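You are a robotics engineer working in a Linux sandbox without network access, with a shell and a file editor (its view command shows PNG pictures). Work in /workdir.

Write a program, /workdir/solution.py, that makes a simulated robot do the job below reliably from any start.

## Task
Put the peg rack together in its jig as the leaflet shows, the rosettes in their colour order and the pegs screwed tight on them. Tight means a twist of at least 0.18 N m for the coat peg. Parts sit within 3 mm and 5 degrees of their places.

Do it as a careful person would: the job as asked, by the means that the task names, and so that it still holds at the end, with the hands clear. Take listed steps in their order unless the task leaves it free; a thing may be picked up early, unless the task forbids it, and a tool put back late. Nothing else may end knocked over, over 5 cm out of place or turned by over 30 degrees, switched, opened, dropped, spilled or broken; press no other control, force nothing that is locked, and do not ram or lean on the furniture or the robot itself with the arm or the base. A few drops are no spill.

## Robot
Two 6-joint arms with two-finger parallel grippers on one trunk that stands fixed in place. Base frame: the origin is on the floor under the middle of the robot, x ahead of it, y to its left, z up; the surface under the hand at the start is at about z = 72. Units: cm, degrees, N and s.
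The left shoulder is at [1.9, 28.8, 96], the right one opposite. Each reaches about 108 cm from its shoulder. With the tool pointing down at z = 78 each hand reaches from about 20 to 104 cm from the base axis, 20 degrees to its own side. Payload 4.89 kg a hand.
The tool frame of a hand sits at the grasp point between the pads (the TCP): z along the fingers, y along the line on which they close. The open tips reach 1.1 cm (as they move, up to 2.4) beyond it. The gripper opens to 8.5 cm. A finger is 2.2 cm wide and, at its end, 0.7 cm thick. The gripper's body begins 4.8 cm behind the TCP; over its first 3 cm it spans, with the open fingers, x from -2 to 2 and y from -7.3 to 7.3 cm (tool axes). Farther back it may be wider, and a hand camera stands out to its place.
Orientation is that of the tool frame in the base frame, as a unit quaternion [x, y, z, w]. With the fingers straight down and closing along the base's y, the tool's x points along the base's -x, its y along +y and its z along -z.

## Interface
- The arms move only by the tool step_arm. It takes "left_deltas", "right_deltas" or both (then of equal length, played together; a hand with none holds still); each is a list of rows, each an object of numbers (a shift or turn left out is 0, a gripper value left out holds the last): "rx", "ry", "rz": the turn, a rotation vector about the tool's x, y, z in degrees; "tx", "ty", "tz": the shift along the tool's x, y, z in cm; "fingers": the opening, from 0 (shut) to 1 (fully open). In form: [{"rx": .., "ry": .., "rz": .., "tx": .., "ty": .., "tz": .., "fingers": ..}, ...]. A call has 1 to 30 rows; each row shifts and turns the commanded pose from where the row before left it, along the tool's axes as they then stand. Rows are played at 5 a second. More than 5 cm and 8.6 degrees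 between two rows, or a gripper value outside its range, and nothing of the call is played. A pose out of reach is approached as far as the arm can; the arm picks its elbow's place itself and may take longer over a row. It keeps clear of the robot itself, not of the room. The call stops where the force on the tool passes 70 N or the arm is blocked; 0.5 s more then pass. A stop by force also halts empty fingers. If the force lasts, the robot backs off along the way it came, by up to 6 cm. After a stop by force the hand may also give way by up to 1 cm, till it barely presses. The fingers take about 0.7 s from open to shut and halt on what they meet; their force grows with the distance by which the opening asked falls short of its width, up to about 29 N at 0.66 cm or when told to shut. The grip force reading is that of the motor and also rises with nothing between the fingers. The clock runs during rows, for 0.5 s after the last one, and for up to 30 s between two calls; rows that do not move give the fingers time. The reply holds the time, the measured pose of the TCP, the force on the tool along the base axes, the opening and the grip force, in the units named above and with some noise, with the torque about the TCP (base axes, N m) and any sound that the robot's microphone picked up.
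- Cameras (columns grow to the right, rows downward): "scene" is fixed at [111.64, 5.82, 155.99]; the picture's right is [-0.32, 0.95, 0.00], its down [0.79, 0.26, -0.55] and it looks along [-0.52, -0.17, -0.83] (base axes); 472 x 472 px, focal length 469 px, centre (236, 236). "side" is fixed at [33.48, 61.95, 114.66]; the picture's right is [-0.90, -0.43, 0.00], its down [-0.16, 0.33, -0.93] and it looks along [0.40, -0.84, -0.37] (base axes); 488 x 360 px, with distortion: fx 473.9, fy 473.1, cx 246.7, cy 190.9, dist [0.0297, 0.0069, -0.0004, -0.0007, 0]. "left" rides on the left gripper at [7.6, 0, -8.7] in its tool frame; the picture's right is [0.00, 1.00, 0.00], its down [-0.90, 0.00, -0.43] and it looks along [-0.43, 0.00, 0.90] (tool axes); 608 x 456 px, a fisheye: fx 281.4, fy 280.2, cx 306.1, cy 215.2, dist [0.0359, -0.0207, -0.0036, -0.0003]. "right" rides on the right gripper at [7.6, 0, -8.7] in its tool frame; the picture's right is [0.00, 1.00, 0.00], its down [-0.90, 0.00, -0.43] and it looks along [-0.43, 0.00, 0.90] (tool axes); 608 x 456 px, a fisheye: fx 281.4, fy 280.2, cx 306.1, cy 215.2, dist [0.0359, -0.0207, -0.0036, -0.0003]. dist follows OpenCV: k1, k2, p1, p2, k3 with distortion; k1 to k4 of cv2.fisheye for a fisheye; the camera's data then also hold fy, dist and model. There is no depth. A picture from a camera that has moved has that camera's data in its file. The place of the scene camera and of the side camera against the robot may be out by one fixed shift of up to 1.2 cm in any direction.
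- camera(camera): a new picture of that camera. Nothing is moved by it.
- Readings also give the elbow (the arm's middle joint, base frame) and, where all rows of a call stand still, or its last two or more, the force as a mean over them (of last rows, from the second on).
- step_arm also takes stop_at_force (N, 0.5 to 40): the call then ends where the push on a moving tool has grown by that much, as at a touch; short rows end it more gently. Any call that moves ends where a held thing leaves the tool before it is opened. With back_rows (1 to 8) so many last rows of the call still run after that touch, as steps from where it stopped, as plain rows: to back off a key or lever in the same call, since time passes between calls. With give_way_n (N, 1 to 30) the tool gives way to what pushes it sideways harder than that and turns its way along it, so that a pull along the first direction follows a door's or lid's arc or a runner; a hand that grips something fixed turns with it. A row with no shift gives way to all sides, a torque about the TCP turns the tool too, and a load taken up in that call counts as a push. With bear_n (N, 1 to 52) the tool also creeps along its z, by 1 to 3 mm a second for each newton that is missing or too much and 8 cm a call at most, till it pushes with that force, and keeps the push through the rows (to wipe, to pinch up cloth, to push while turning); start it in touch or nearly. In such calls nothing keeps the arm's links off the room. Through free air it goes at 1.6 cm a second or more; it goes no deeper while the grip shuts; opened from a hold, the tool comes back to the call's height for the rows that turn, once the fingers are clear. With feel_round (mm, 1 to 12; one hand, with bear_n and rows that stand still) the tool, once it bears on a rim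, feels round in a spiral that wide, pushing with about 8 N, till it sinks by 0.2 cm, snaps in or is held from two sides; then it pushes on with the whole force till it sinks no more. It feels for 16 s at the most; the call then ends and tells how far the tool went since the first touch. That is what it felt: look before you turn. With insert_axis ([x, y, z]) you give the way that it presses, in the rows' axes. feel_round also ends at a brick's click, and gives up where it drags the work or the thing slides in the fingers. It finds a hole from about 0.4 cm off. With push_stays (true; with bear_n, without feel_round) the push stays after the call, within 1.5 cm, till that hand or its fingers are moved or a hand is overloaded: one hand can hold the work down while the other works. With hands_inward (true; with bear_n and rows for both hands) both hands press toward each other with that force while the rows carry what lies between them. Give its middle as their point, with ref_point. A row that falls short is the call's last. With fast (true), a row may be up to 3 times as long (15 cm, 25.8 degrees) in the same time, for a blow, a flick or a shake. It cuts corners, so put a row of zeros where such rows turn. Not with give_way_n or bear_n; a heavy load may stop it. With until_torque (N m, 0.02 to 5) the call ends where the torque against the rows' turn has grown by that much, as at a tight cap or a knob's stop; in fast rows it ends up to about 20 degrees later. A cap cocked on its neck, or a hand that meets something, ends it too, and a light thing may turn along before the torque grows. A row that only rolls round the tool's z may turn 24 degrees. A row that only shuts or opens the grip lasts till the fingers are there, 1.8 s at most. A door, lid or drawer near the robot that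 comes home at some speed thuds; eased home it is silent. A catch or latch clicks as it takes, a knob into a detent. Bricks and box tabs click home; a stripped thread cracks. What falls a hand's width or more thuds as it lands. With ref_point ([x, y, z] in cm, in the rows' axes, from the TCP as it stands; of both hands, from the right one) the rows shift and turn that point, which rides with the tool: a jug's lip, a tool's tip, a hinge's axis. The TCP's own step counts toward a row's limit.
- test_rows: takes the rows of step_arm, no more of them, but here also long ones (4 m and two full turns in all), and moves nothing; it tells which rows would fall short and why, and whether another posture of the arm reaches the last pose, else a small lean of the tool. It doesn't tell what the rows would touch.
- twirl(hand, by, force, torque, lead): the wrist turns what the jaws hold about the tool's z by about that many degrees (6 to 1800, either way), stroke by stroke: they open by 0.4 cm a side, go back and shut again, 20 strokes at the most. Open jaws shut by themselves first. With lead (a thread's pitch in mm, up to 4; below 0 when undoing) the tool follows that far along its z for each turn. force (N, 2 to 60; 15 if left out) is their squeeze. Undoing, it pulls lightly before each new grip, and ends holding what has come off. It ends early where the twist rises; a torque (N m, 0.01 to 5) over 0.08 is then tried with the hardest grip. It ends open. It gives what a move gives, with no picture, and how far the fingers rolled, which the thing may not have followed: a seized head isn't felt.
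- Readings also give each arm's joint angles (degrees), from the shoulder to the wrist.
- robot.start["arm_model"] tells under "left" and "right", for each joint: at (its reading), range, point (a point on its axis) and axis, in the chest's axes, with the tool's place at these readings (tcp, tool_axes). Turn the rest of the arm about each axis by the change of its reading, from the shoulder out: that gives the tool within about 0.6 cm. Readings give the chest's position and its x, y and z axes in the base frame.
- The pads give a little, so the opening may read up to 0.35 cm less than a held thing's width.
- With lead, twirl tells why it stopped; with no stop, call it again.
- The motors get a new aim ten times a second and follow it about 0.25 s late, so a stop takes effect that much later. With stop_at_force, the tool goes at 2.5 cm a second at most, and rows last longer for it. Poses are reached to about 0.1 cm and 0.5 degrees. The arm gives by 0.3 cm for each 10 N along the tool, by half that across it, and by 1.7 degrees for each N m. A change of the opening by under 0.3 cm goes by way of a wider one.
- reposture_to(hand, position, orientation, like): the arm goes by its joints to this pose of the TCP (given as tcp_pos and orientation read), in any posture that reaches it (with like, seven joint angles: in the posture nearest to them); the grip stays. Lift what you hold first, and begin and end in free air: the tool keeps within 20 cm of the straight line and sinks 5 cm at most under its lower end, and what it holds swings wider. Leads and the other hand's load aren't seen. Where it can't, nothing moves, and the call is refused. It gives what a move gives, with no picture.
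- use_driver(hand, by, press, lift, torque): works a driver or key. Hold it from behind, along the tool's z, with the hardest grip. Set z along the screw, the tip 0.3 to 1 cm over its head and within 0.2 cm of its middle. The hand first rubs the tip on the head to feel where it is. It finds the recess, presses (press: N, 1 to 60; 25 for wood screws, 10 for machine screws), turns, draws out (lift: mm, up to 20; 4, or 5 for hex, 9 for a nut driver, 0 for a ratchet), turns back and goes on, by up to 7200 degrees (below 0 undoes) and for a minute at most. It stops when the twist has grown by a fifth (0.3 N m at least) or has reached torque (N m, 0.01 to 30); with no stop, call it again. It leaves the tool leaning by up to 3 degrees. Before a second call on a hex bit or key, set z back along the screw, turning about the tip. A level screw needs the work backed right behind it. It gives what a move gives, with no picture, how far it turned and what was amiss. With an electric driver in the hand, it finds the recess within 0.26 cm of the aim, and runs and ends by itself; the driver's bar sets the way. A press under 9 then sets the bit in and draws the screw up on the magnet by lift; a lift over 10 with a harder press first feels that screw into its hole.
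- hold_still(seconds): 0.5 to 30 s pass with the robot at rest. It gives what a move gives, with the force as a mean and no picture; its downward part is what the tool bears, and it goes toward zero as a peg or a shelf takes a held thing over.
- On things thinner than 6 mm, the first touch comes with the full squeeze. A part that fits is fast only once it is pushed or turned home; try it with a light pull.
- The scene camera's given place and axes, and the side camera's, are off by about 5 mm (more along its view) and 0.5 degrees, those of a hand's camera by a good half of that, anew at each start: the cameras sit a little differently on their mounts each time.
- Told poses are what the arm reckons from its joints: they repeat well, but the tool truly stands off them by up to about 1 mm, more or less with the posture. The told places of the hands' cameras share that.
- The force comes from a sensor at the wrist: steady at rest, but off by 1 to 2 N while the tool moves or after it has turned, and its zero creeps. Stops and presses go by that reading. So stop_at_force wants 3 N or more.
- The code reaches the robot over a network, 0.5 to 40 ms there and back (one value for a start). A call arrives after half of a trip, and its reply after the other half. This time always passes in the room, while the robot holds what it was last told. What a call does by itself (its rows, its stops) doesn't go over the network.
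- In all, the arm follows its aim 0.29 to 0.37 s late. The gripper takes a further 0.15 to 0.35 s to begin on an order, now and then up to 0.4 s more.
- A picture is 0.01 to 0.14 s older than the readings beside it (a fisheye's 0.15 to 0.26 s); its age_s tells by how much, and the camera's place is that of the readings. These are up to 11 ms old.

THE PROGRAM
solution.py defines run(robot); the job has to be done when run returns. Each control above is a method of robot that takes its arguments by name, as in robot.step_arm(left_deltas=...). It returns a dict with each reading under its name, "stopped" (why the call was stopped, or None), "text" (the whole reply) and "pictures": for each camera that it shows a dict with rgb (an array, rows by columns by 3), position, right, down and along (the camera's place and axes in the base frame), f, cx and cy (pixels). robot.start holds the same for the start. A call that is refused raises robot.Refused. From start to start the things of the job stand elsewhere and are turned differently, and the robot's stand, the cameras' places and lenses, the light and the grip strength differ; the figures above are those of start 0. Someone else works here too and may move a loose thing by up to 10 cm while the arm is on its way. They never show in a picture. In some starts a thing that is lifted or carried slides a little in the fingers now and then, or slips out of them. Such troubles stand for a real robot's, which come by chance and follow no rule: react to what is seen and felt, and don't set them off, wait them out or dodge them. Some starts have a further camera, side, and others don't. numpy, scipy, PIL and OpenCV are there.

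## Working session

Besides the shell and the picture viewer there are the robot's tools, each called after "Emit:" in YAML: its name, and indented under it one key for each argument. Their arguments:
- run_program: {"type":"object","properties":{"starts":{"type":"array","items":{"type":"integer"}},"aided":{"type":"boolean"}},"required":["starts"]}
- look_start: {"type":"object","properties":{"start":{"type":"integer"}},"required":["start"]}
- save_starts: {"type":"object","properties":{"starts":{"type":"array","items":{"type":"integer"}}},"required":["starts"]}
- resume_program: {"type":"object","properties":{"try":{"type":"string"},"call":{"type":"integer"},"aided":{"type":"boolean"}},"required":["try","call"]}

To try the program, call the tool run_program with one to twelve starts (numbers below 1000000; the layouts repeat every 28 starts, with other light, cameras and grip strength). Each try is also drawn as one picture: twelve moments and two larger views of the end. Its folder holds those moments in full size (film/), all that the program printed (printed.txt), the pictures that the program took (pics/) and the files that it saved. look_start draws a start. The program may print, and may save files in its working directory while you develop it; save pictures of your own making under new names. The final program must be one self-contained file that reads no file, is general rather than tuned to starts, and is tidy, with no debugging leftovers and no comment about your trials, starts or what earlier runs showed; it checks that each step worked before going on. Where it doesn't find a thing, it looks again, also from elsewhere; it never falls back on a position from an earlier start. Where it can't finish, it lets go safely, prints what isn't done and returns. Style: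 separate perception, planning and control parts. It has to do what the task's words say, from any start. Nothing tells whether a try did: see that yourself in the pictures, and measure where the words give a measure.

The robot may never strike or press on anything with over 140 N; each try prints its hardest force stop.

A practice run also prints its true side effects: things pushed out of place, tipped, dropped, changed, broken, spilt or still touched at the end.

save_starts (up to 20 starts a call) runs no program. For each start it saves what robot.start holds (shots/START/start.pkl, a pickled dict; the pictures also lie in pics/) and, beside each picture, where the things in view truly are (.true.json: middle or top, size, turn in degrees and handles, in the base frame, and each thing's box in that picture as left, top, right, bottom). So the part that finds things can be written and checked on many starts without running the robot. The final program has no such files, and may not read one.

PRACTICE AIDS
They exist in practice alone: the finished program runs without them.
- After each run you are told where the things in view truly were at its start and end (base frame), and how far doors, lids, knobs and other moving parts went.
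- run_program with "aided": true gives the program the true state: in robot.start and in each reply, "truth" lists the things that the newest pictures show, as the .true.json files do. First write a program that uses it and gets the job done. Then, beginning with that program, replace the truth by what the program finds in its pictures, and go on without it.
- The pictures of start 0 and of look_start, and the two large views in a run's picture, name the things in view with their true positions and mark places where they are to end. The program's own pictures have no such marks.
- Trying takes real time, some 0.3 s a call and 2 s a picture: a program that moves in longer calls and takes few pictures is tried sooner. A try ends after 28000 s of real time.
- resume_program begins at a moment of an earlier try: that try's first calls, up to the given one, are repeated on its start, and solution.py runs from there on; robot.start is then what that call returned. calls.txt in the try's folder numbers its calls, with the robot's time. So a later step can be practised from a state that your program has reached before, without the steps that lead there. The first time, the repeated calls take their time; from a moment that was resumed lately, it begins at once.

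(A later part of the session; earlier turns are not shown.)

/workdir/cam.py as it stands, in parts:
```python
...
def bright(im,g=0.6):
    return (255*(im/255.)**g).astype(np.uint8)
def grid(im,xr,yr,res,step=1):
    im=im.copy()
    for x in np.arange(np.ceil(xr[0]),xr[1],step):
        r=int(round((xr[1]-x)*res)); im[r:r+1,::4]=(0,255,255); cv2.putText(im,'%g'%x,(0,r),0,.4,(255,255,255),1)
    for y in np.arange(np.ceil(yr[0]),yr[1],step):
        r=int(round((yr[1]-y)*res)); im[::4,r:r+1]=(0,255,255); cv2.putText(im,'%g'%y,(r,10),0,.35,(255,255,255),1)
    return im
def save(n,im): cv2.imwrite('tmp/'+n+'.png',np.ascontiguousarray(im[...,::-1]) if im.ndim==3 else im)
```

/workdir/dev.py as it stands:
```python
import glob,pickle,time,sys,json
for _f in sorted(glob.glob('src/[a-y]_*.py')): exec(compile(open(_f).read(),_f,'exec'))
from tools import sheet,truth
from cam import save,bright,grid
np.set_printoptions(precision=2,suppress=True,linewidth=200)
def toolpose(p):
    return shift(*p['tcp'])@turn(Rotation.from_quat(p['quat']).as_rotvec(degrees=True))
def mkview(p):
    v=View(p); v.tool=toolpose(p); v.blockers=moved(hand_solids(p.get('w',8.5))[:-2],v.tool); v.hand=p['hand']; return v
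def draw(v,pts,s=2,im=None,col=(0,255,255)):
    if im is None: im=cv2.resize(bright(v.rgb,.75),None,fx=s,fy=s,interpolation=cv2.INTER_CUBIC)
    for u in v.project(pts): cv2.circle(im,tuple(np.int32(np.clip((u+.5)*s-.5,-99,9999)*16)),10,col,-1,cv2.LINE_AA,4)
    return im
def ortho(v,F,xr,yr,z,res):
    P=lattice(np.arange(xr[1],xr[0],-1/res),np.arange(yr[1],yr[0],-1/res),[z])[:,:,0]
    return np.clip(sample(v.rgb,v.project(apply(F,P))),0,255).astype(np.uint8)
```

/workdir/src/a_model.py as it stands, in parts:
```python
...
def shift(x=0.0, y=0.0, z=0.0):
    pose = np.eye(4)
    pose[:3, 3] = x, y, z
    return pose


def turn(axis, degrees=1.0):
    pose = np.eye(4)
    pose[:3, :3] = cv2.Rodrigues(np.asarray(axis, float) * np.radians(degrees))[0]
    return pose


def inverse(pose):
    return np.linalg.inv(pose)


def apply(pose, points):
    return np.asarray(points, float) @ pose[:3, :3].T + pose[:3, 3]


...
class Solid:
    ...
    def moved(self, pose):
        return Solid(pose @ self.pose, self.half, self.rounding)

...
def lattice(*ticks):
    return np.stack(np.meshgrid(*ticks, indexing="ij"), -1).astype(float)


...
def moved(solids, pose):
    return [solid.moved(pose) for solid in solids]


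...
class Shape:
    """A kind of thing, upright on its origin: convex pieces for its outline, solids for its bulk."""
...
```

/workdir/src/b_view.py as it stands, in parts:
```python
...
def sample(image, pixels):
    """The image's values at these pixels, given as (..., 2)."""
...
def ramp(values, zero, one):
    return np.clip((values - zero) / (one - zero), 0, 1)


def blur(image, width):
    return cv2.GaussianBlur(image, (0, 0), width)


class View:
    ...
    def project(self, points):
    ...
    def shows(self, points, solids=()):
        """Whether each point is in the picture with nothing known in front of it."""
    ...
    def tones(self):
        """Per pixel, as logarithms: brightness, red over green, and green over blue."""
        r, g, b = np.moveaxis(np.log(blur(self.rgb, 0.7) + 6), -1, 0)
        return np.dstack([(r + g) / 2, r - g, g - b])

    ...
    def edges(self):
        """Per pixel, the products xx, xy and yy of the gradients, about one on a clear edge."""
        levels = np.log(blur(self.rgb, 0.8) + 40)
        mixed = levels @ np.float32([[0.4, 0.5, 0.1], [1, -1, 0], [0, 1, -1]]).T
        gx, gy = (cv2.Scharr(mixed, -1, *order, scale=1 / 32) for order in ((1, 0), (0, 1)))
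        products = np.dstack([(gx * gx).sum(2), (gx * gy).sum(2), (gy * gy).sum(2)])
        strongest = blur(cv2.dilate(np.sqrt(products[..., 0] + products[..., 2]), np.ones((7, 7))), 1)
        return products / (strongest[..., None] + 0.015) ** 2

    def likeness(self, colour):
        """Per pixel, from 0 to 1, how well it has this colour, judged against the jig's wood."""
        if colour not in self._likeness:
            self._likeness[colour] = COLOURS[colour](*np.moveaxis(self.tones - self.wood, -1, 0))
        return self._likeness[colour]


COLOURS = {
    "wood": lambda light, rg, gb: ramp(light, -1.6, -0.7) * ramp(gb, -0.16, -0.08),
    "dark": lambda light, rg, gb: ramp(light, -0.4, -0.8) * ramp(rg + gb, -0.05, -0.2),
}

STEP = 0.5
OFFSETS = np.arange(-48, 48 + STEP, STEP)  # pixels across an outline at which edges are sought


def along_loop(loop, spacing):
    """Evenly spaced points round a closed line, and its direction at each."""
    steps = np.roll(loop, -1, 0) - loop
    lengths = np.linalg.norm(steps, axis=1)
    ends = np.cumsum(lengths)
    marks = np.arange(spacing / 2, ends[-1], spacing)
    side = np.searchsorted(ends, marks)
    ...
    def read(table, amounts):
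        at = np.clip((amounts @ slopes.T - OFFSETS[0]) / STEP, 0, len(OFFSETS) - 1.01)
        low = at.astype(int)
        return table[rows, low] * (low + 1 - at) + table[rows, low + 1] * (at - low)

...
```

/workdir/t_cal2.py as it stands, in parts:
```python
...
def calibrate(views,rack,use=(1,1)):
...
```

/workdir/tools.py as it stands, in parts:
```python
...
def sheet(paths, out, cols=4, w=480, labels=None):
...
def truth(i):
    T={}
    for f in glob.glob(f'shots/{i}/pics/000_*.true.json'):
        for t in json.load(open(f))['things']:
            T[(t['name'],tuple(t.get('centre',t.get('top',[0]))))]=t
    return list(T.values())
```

```bash
cd /workdir && python3 - <<'EOF'
s=open('src/b_view.py').read()
a=s.index('        levels = np.log(blur(self.rgb, 0.8) + 40)'); b=s.index('        products = np.dstack')
s=s[:a]+'''        r, g, b = np.moveaxis(blur(self.rgb, 0.8) + 30, -1, 0)
        levels = np.dstack([(r + g) / 2, np.log(r / g), np.log(g / b)])
        gx, gy = (cv2.Scharr(levels, -1, *order, scale=1 / 32) for order in ((1, 0), (0, 1)))
        for gradient in (gx, gy):
            gradient[..., 0] /= blur(levels[..., 0], 4)
'''+s[b:]
open('src/b_view.py','w').write(s)
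EOF
sed -i 's/for use,idx in .*/for use,idx in (((1,1),range(8)),):/' t_cal2.py; python3 t_cal2.py
cat > t_v.py <<'EOF'
exec(open('t_cal2.py').read().split("if __name__")[0])
def load(s):
    D=pickle.load(open(f'runs/006_start{s}/shots.pkl','rb')); B=shift(*D['c'][:2],74.7)
    V=[mkview(p) for p in D['shots']]
    for h in ('left','right'):
        vs=[v for v in V if v.hand==h]
        m,r,j,b,sup=calibrate(vs,B)
        for v in vs: v.pose=B@inverse(j)@v.pose; v.tool=B@inverse(j)@v.tool
    return D,B,V
if __name__=='__main__':
    D,B,V=load(12)
    save('a',np.vstack([grid(bright(ortho(V[i],B,xr,(-16,16),z,50)),xr,(-16,16),50) for i,xr,z in ((14,(-16,-8),-1.8),(15,(-16,-8),0.2),(2,(-16,-8),0.2),(2,(6,13),-1.8))]))
    save('b',np.vstack([np.hstack([cv2.resize(bright(V[i].rgb,.7),None,fx=1.6,fy=1.6,interpolation=cv2.INTER_CUBIC) for i in r]) for r in ((4,5),(6,7))]))
EOF
python3 t_v.py
```

```text
5 left [ 0.38 -0.03 -0.13 -0.3  -0.28 -0.1 ] [ 0.08 -0.05  0.13] [ 0.03 -0.02  0.05] [ 0.59 -0.47] 0.47 0.7
5 right [ 0.03 -0.25  0.01  0.03  0.16 -0.2 ] [ 0.11  0.09 -0.03] [ 0.05  0.08 -0.04] [ 0.38 -0.18] 0.39 0.7
12 left [-0.06 -0.1   0.01  0.2   0.01 -0.22] [ 0.02 -0.    0.12] [0.   0.   0.06] [ 0.23 -0.37] 0.52 0.5
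12 right [ 0.08  0.15  0.27  0.16  0.16 -0.01] [ 0.05 -0.02 -0.06] [ 0.02 -0.02 -0.01] [ 0.52 -0.48] 0.5 0.5
22 left [ 0.21 -0.08  0.5  -0.14  0.27  0.03] [ 0.03 -0.07 -0.06] [ 0.01 -0.05 -0.11] [ 0.43 -0.34] 0.49 0.5
22 right [-0.01  0.24 -0.8   0.3  -0.02 -0.04] [ 0.05 -0.06 -0.04] [ 0.02 -0.07 -0.06] [ 0.53 -0.31] 0.47 0.5
48 left [ 0.07 -0.03  0.3  -0.01  0.04  0.16] [ 0.06 -0.03 -0.01] [ 0.01  0.02 -0.01] [ 0.45 -0.34] 0.49 0.5
48 right [-0.01  0.33  0.01 -0.05  0.26 -0.22] [-0.02  0.03  0.07] [-0.06  0.02  0.05] [ 0.38 -0.32] 0.43 0.5
54 left [-0.03 -0.13 -0.33 -0.03  0.19  0.21] [-0.06 -0.05 -0.07] [-0.12 -0.04 -0.16] [ 0.62 -0.62] 0.48 0.5
54 right [ 0.4  -0.17  0.18  0.   -0.18 -0.05] [ 0.04 -0.06  0.02] [-0.   -0.06 -0.01] [ 0.52 -0.37] 0.46 0.6
51 left [-0.07  0.1  -0.41  0.15  0.5  -0.09] [-0.03 -0.13  0.05] [-0.05 -0.13  0.02] [ 0.51 -0.44] 0.51 0.6
51 right [ 0.14 -0.01  0.09 -0.38  0.11 -0.22] [-0.06 -0.07 -0.  ] [-0.08 -0.08 -0.01] [ 0.33 -0.39] 0.52 0.6
```

View /workdir/tmp/a.png

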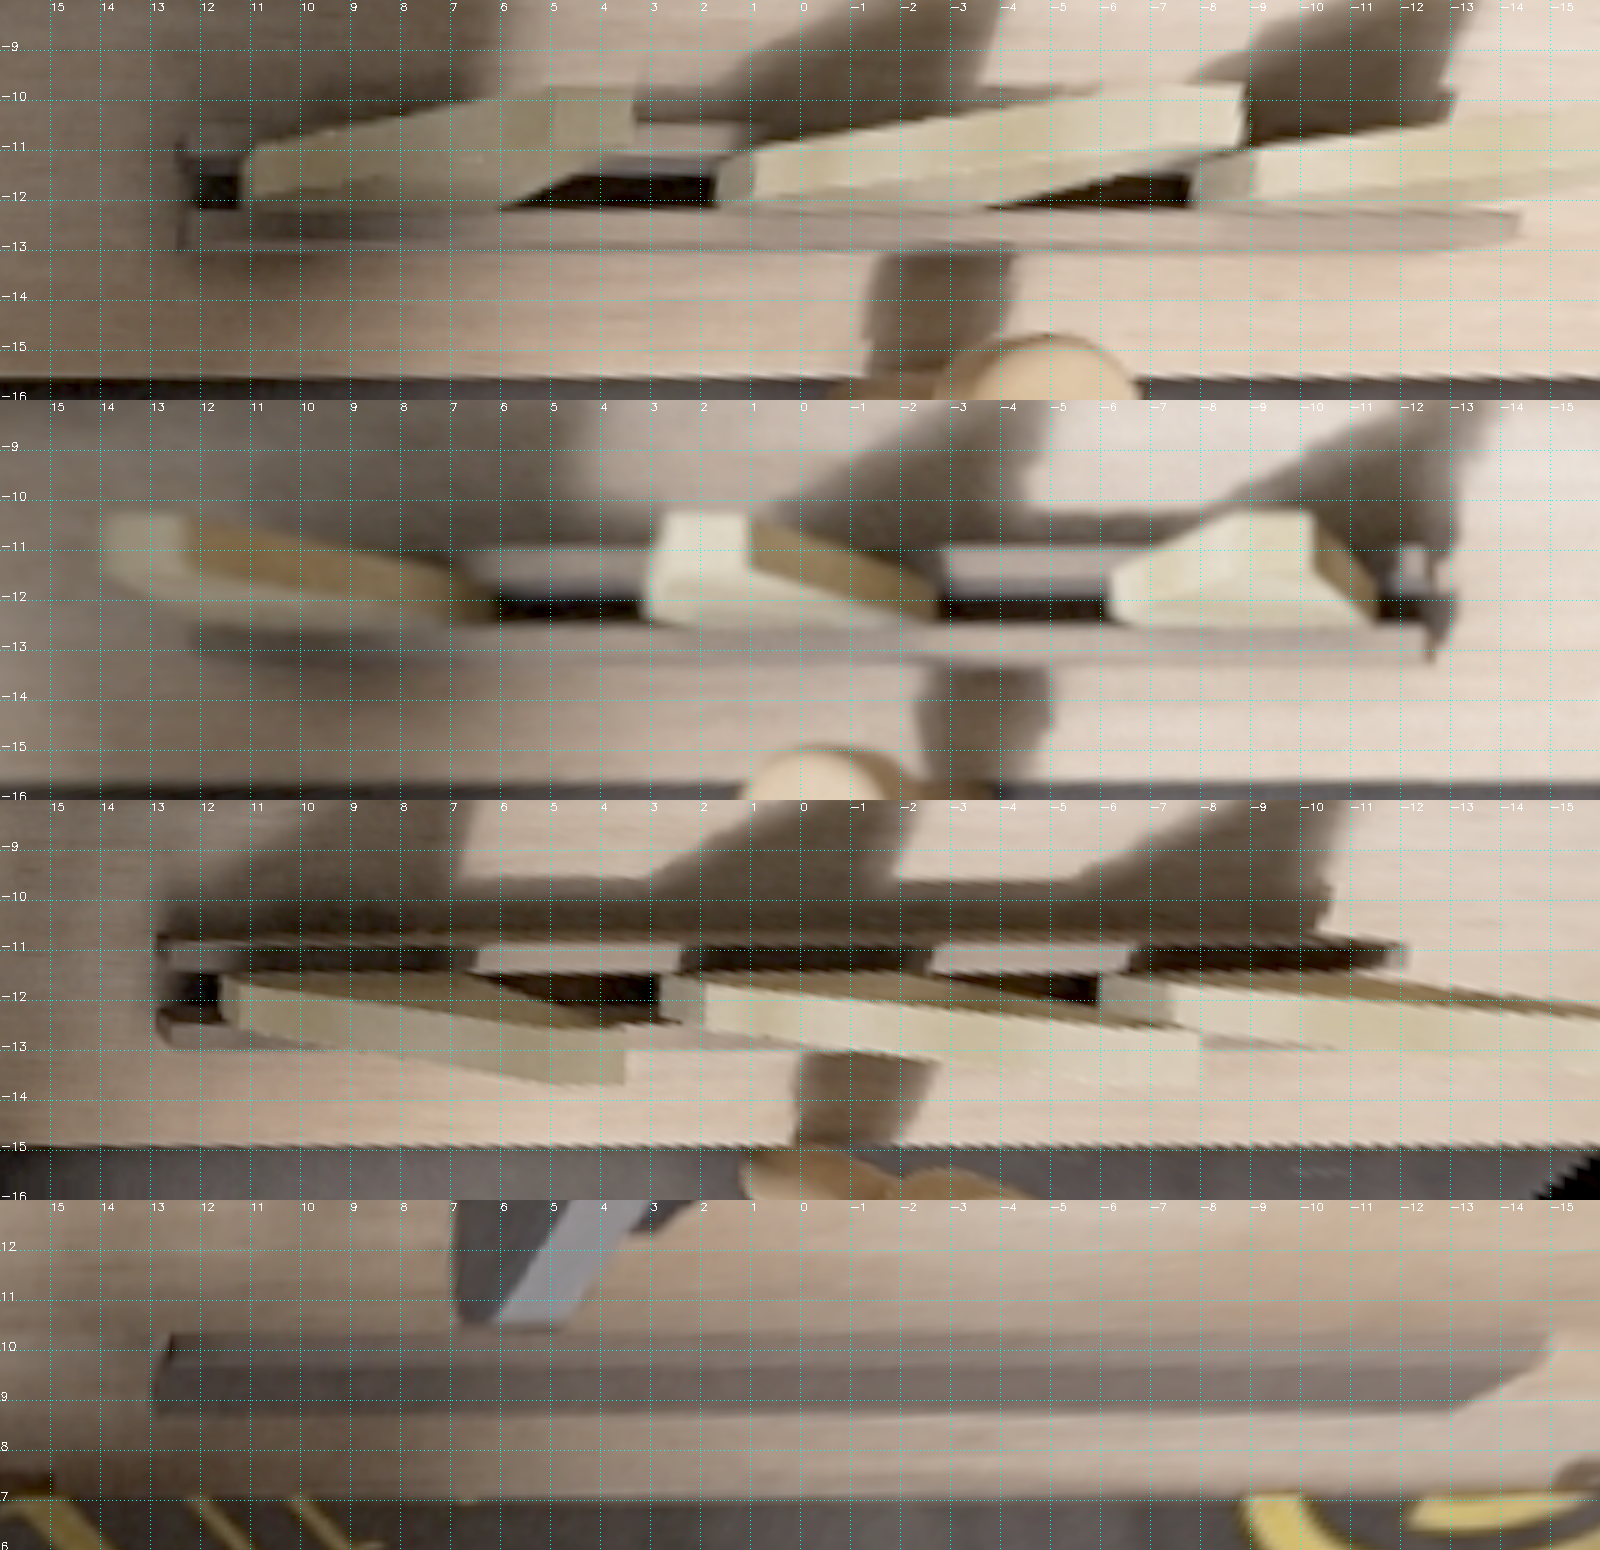

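View /workdir/tmp/b.png

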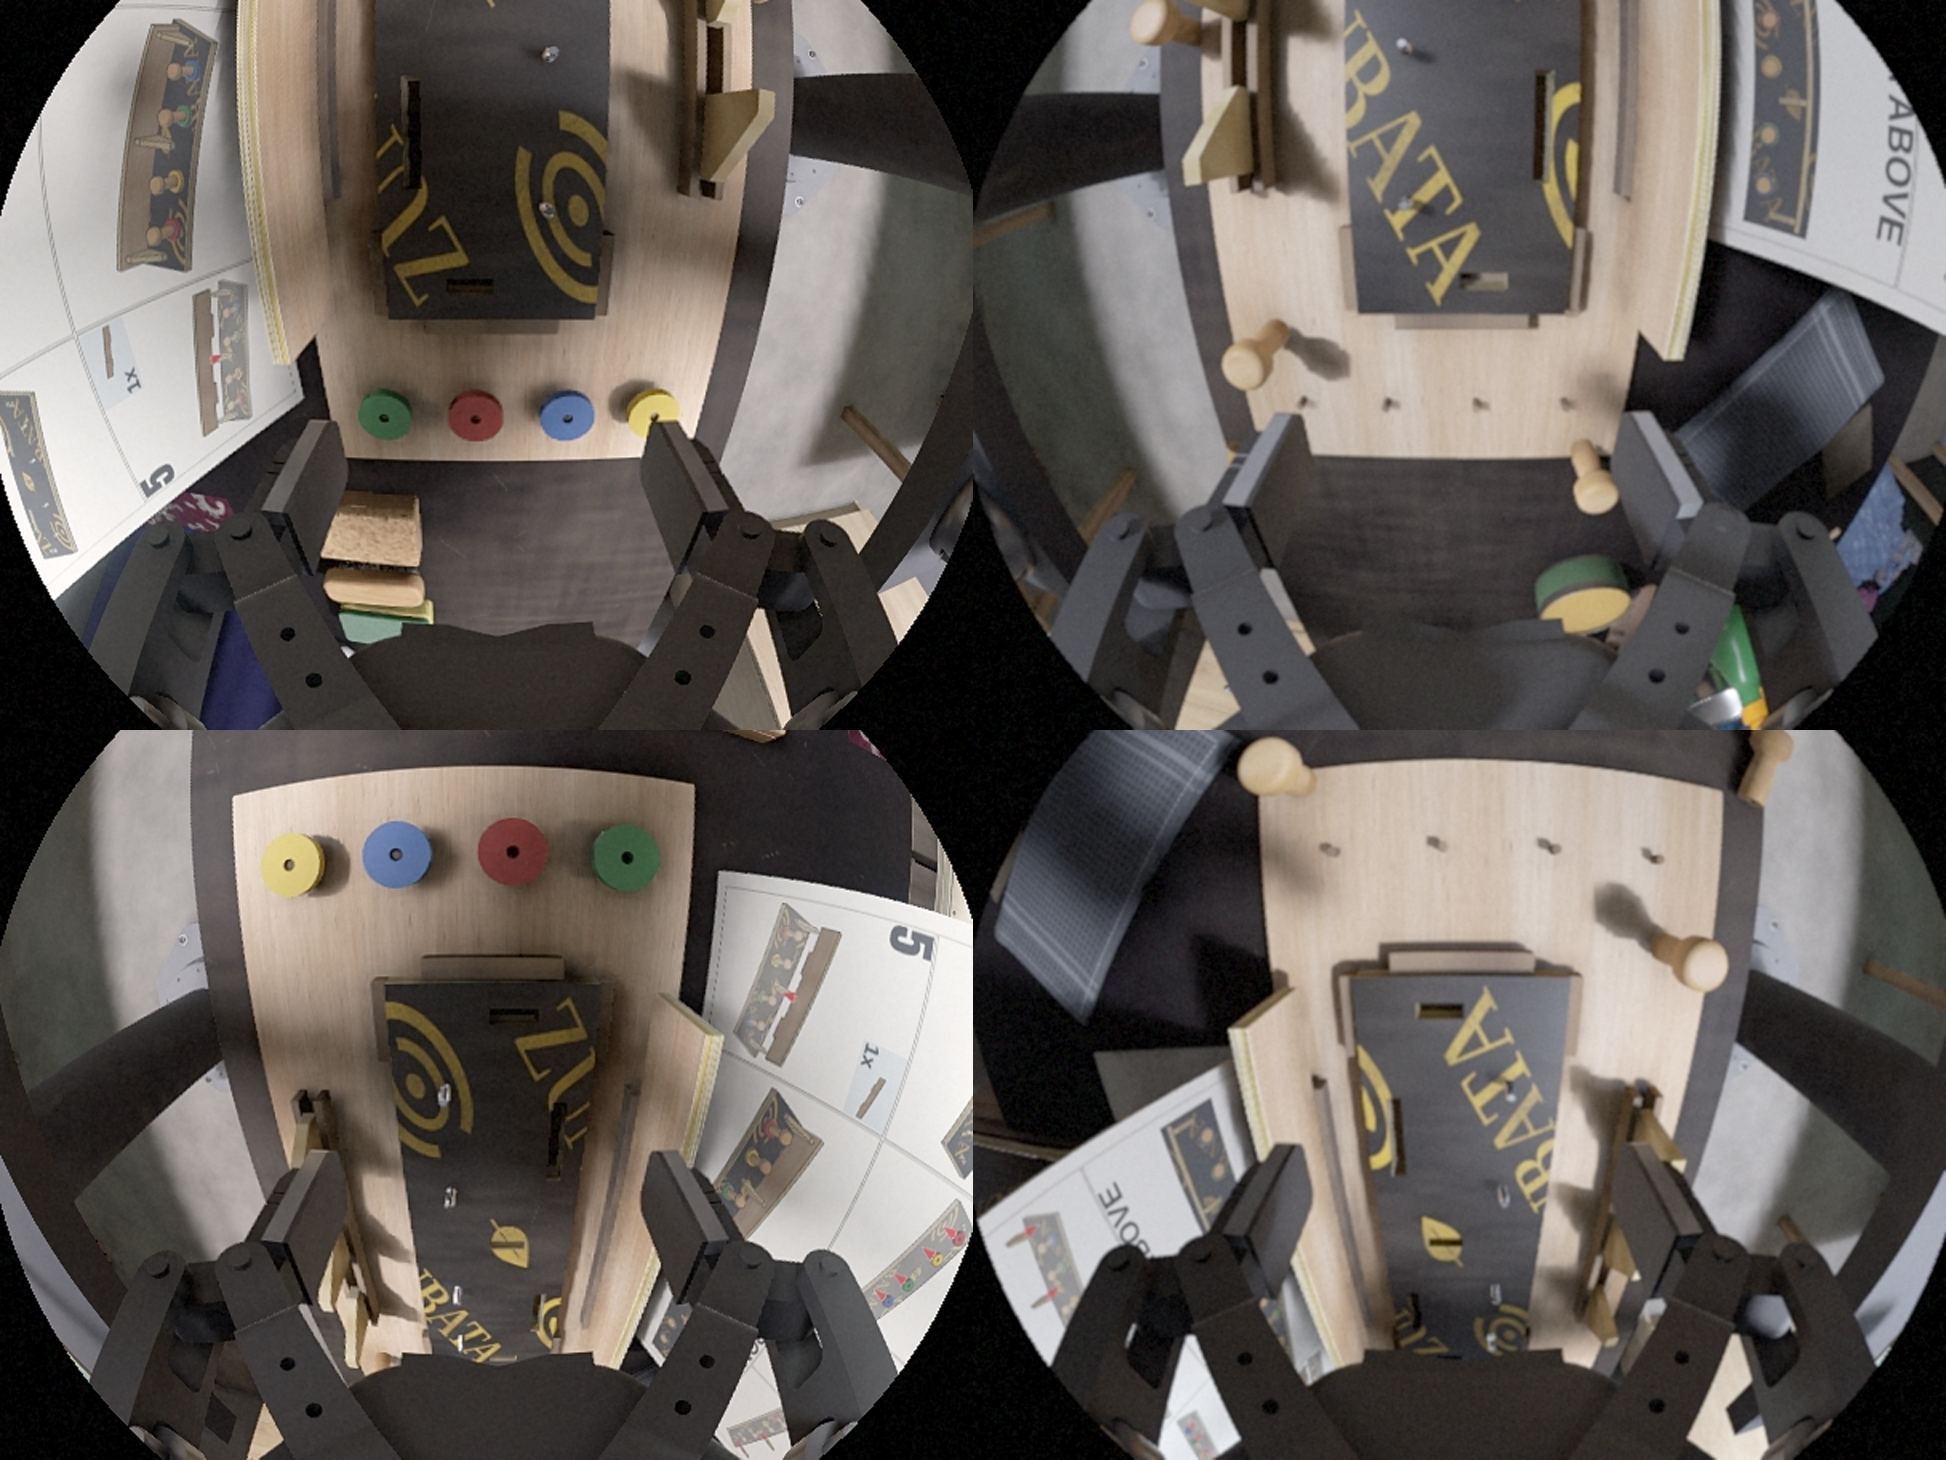

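```bash
cd /workdir && cat > t_col.py <<'EOF'
exec(open('t_v.py').read().rsplit("if __name__",1)[0])
def tparts(T,B):
    out=[]
    for t in T:
        c=np.array(t.get('centre',[0,0,0]),float);n=t['name']
        if n=='coat peg':
            if t['tilt']<5: out.append((PEG,'peg',shift(*c)@shift(z=-2.8)))
            else: out.append((PEG,'lying',shift(*c)@turn(X,t['tilt'])@shift(z=-2.8)))
        elif 'rosette' in n: out.append((ROSETTE,n.split()[0],shift(*c)@shift(z=-.4)))
        elif 'bracket' in n: out.append((BRACKET,'bracket',shift(*c)@turn(Z,-90)@shift(z=-3.6)))
        elif n=='rack shelf': out.append((SHELF,'shelf',shift(*c)@shift(z=-4.2)))
    return out
def mask(v,shape,pose):
    m=np.zeros(v.rgb.shape[:2],np.uint8)
    for p in shape.pieces: cv2.fillConvexPoly(m,cv2.convexHull(np.int32(v.project(apply(pose,p))*8)),1,8,3)
    return m
if __name__=='__main__':
  S={}
  for s in (5,12,22,48,54,51):
    D,B,V=load(s); parts=tparts(truth(s%28),B)
    allsol=[x for sh,n,p in parts for x in moved(sh.solids,p)]+moved(JIG+[box(-13.5,-10.5,-13.5,13.5,-1.8,.2),box(8.5,11,-13.5,13.5,-1.8,.2),box(-7.6,7.6,-21.8,21.8,-1.8,0)],B)
    for v in V:
        for sh,n,p in parts:
            if sh is SHELF or n=='lying' or not v.shows(apply(p,sh.skin)).all(): continue
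            if sh is BRACKET: sh=Shape('',[np.array([(x,y,z) for x,z in ((-2.4,3),(2.4,3),(2.4,7.2),(1.1,7.2)) for y in(-.45,.45)])],[])
            if not v.shows(apply(p,[[0,0,1.],[0,0,4]]),[x for a,b,c in parts if c is not p for x in moved(a.solids,c)]).all(): continue
            m=cv2.erode(mask(v,sh,p),np.ones((5,5)))>0
            t=v.tones[m]-v.wood
            S.setdefault(n,[]).append(t[np.random.permutation(len(t))[:300]])
        P=apply(B,lattice(np.arange(-15,11,.3),np.arange(-31.5,31.5,.3),[PLATE_Z]).reshape(-1,3)); P=P[v.shows(P,allsol)]
        S.setdefault('jig',[]).append(sample(v.tones,v.project(P))-v.wood)
        P=apply(B,lattice(np.arange(-5.5,5.5,.3),np.arange(-19.5,19.5,.3),[0]).reshape(-1,3)); P=P[v.shows(P,allsol)]
        S.setdefault('back',[]).append(sample(v.tones,v.project(P))-v.wood)
        P=apply(B,lattice(np.arange(-19,3,.5),np.r_[np.arange(-48,-33,.5),np.arange(33,48,.5)],[TABLE_Z]).reshape(-1,3)); P=P[v.shows(P,allsol)]
        if len(P): S.setdefault('table',[]).append(sample(v.tones,v.project(P))-v.wood)
  S={k:np.concatenate(v) for k,v in S.items()}; pickle.dump(S,open('tmp/cols.pkl','wb'))
  for k,t in S.items(): print(k,len(t),*np.percentile(t,[1,10,50,90,99],axis=0).T)
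  rows=[]
  for a,b,ra,rb in ((1,2,(-.4,.4),(-.4,.8)),(0,2,(-2.5,1),(-.4,.8)),(0,1,(-2.5,1),(-.4,.4))):
    ims=[]
    for ks in (('peg','jig','bracket'),('yellow','back','table')):
        im=np.dstack([np.log1p(np.histogram2d(S[k][:,b],S[k][:,a],100,(rb,ra))[0]*3e4/len(S[k])) for k in ks]); im=cv2.resize(np.uint8(np.clip(im/5,0,1)*255),(600,500),interpolation=0)
        for x in np.linspace(*ra,9)[1:-1]: cv2.putText(im,'%.2f'%x,(int((x-ra[0])/(ra[1]-ra[0])*600),12),0,.4,(255,255,255)); im[::5,int((x-ra[0])/(ra[1]-ra[0])*600)]=150
        for x in np.arange(rb[0]+.1,rb[1]-.01,.1): cv2.putText(im,'%.1f'%x,(0,int((x-rb[0])/(rb[1]-rb[0])*500)),0,.4,(255,255,255)); im[int((x-rb[0])/(rb[1]-rb[0])*500),::5]=150
        ims.append(im)
    rows.append(np.vstack(ims))
  save('a',np.hstack(rows))
EOF
python3 t_col.py
```

```text
red 14178 [-1.9  -1.33 -0.93 -0.33 -0.22] [0.48 0.57 0.71 0.77 0.88] [-0.14 -0.12 -0.08 -0.04  0.05]
yellow 10800 [-1.38 -0.86 -0.26  0.19  0.31] [-0.05 -0.03  0.03  0.08  0.12] [0.32 0.47 0.67 0.92 1.  ]
green 12772 [-1.78 -1.25 -0.89 -0.39 -0.2 ] [-0.72 -0.68 -0.63 -0.54 -0.41] [0.18 0.22 0.27 0.31 0.4 ]
blue 14037 [-2.14 -1.59 -1.11 -0.55 -0.4 ] [-0.56 -0.51 -0.45 -0.37 -0.22] [-0.67 -0.64 -0.6  -0.51 -0.43]
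bracket 38915 [-1.14 -0.84 -0.14  0.08  0.24] [-0.07 -0.05 -0.01  0.16  0.21] [-0.    0.03  0.11  0.38  0.48]
peg 36991 [-1.2  -0.68 -0.07  0.04  0.09] [-0.02  0.01  0.06  0.2   0.29] [-0.01  0.06  0.15  0.3   0.43]
jig 438064 [-1.63 -1.   -0.07  0.06  0.29] [-0.05 -0.02  0.02  0.09  0.18] [-0.06 -0.03  0.02  0.11  0.24]
back 378438 [-2.49 -1.77 -1.16 -0.49 -0.05] [-0.11 -0.08 -0.03  0.05  0.13] [-0.19 -0.15 -0.09  0.36  0.61]
table 101745 [-2.61 -1.95 -1.37 -0.87 -0.53] [-0.07 -0.04  0.    0.05  0.11] [-0.18 -0.14 -0.09 -0.04  0.03]
```

View /workdir/tmp/a.png

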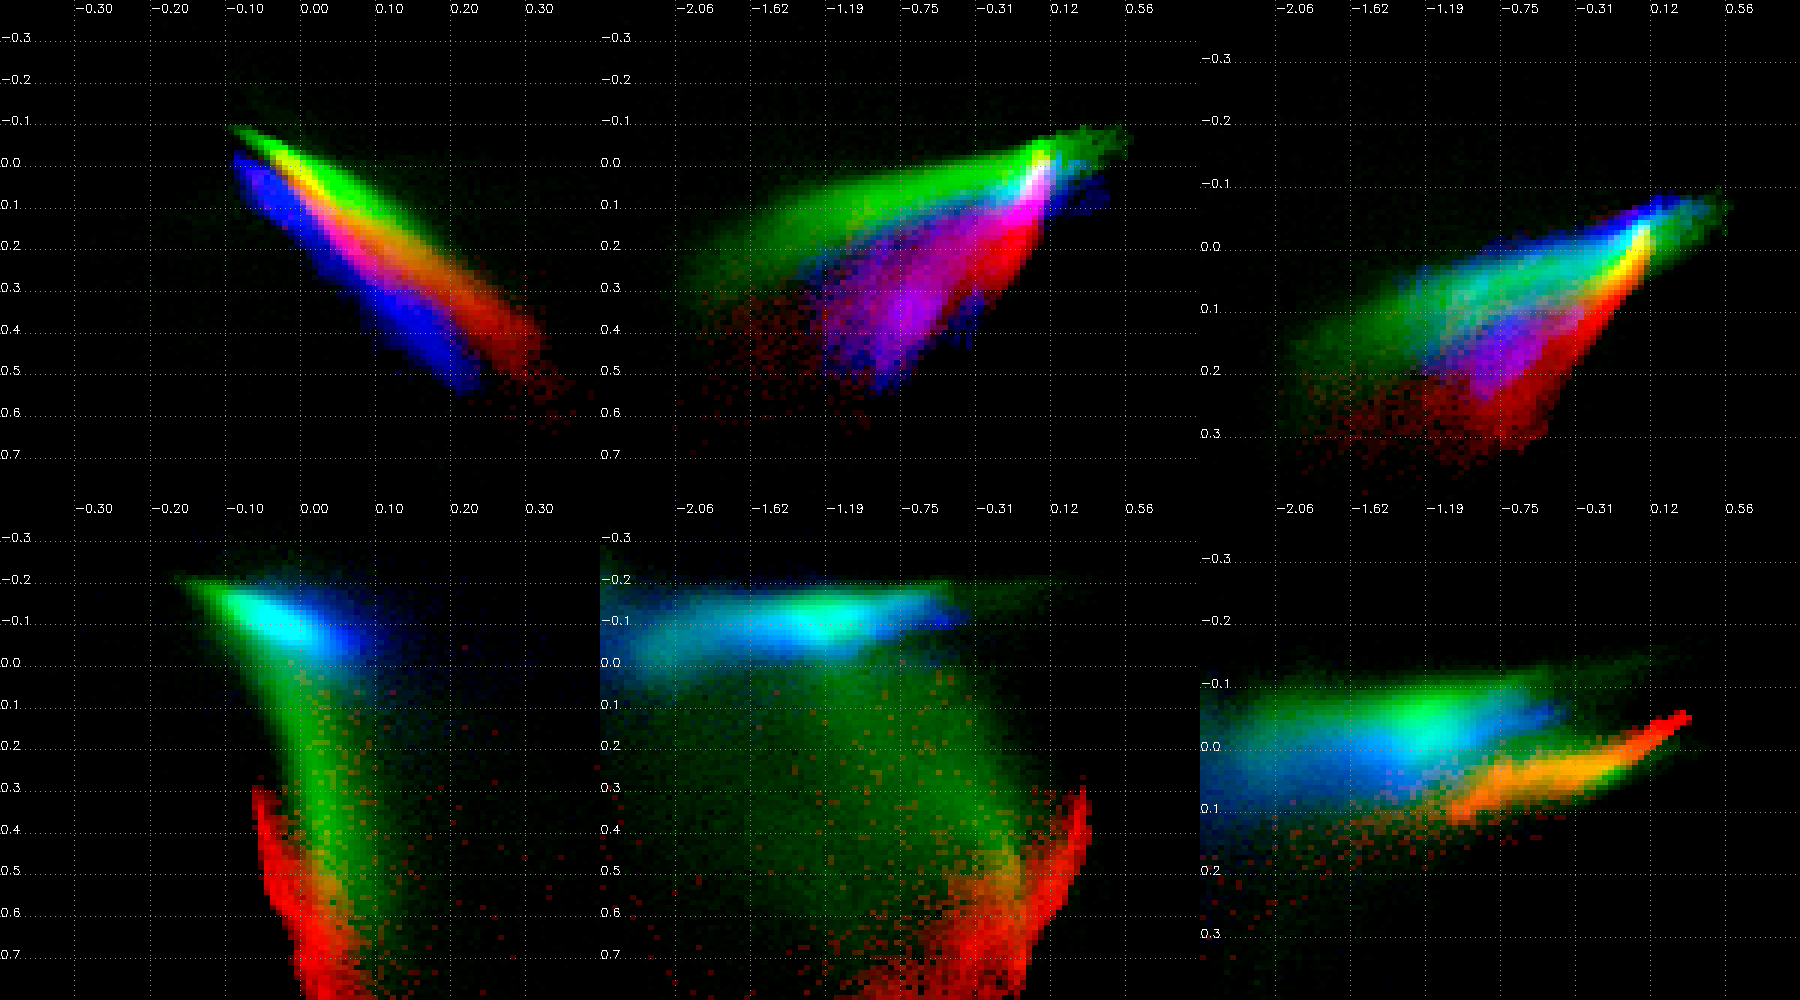

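```bash
cd /workdir && python3 - <<'EOF'
s=open('src/b_view.py').read()
a=s.index('COLOURS = {'); b=s.index('STEP = 0.5')
s=s[:a]+'''COLOURS = {
    "wood": lambda light, red, yellow: ramp(yellow + red + 0.11 * light, -0.14, -0.07),
    "dark": lambda light, red, yellow: ramp(yellow + red + 0.11 * light, -0.07, -0.14),
    "paper": lambda light, red, yellow: ramp(light, -1.0, -0.5) * ramp(yellow + red, 0, -0.08),
    "peg": lambda light, red, yellow: (ramp(yellow + 0.33 * red + 0.04 * light, 0.025, 0.06)
                                       * ramp(yellow - 0.2 * red, 0.2, 0.12) * ramp(red, 0.5, 0.4)),
    "ply": lambda light, red, yellow: (ramp(yellow + 0.04 * light, 0.03, 0.07)
                                       * ramp(yellow - 0.7 * red, 0.3, 0.22)),
    "yellow": lambda light, red, yellow: ramp(yellow, 0.2, 0.35) * ramp(red, -0.3, -0.15),
    "red": lambda light, red, yellow: ramp(red, 0.2, 0.4) * ramp(yellow, -0.2, -0.4),
    "green": lambda light, red, yellow: ramp(red, -0.2, -0.35) * ramp(yellow, 0.25, 0.45),
    "blue": lambda light, red, yellow: ramp(yellow + red, -0.25, -0.4) * ramp(red, -0.1, -0.2),
}

'''+s[b:]
s=s.replace('''brightness, red over green, and green over blue."""''','''brightness, redness and yellowness."""''').replace("r - g, g - b])","r - g, g - b - 1.05 * (r - g)])")
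open('src/b_view.py','w').write(s)
EOF
cat > t_l.py <<'EOF'
exec(open('t_col.py').read().rsplit("if __name__",1)[0])
ims=[]
for s,ii in ((5,(3,7)),(12,(3,15)),(22,(1,9)),(48,(3,11)),(54,(3,7)),(51,(5,15))):
    D,B,V=load(s)
    for i in ii:
        v=V[i]; ims+=[v.rgb.astype(np.uint8)[:340,:,::-1].copy(),np.uint8(255*np.dstack([v.likeness('wood')*.5,v.likeness('ply')*.6,v.likeness('peg')]))[:340]]
sheet(ims,'tmp/a.png',4,500)
EOF
python3 t_l.py
```

```text
(no output)
```

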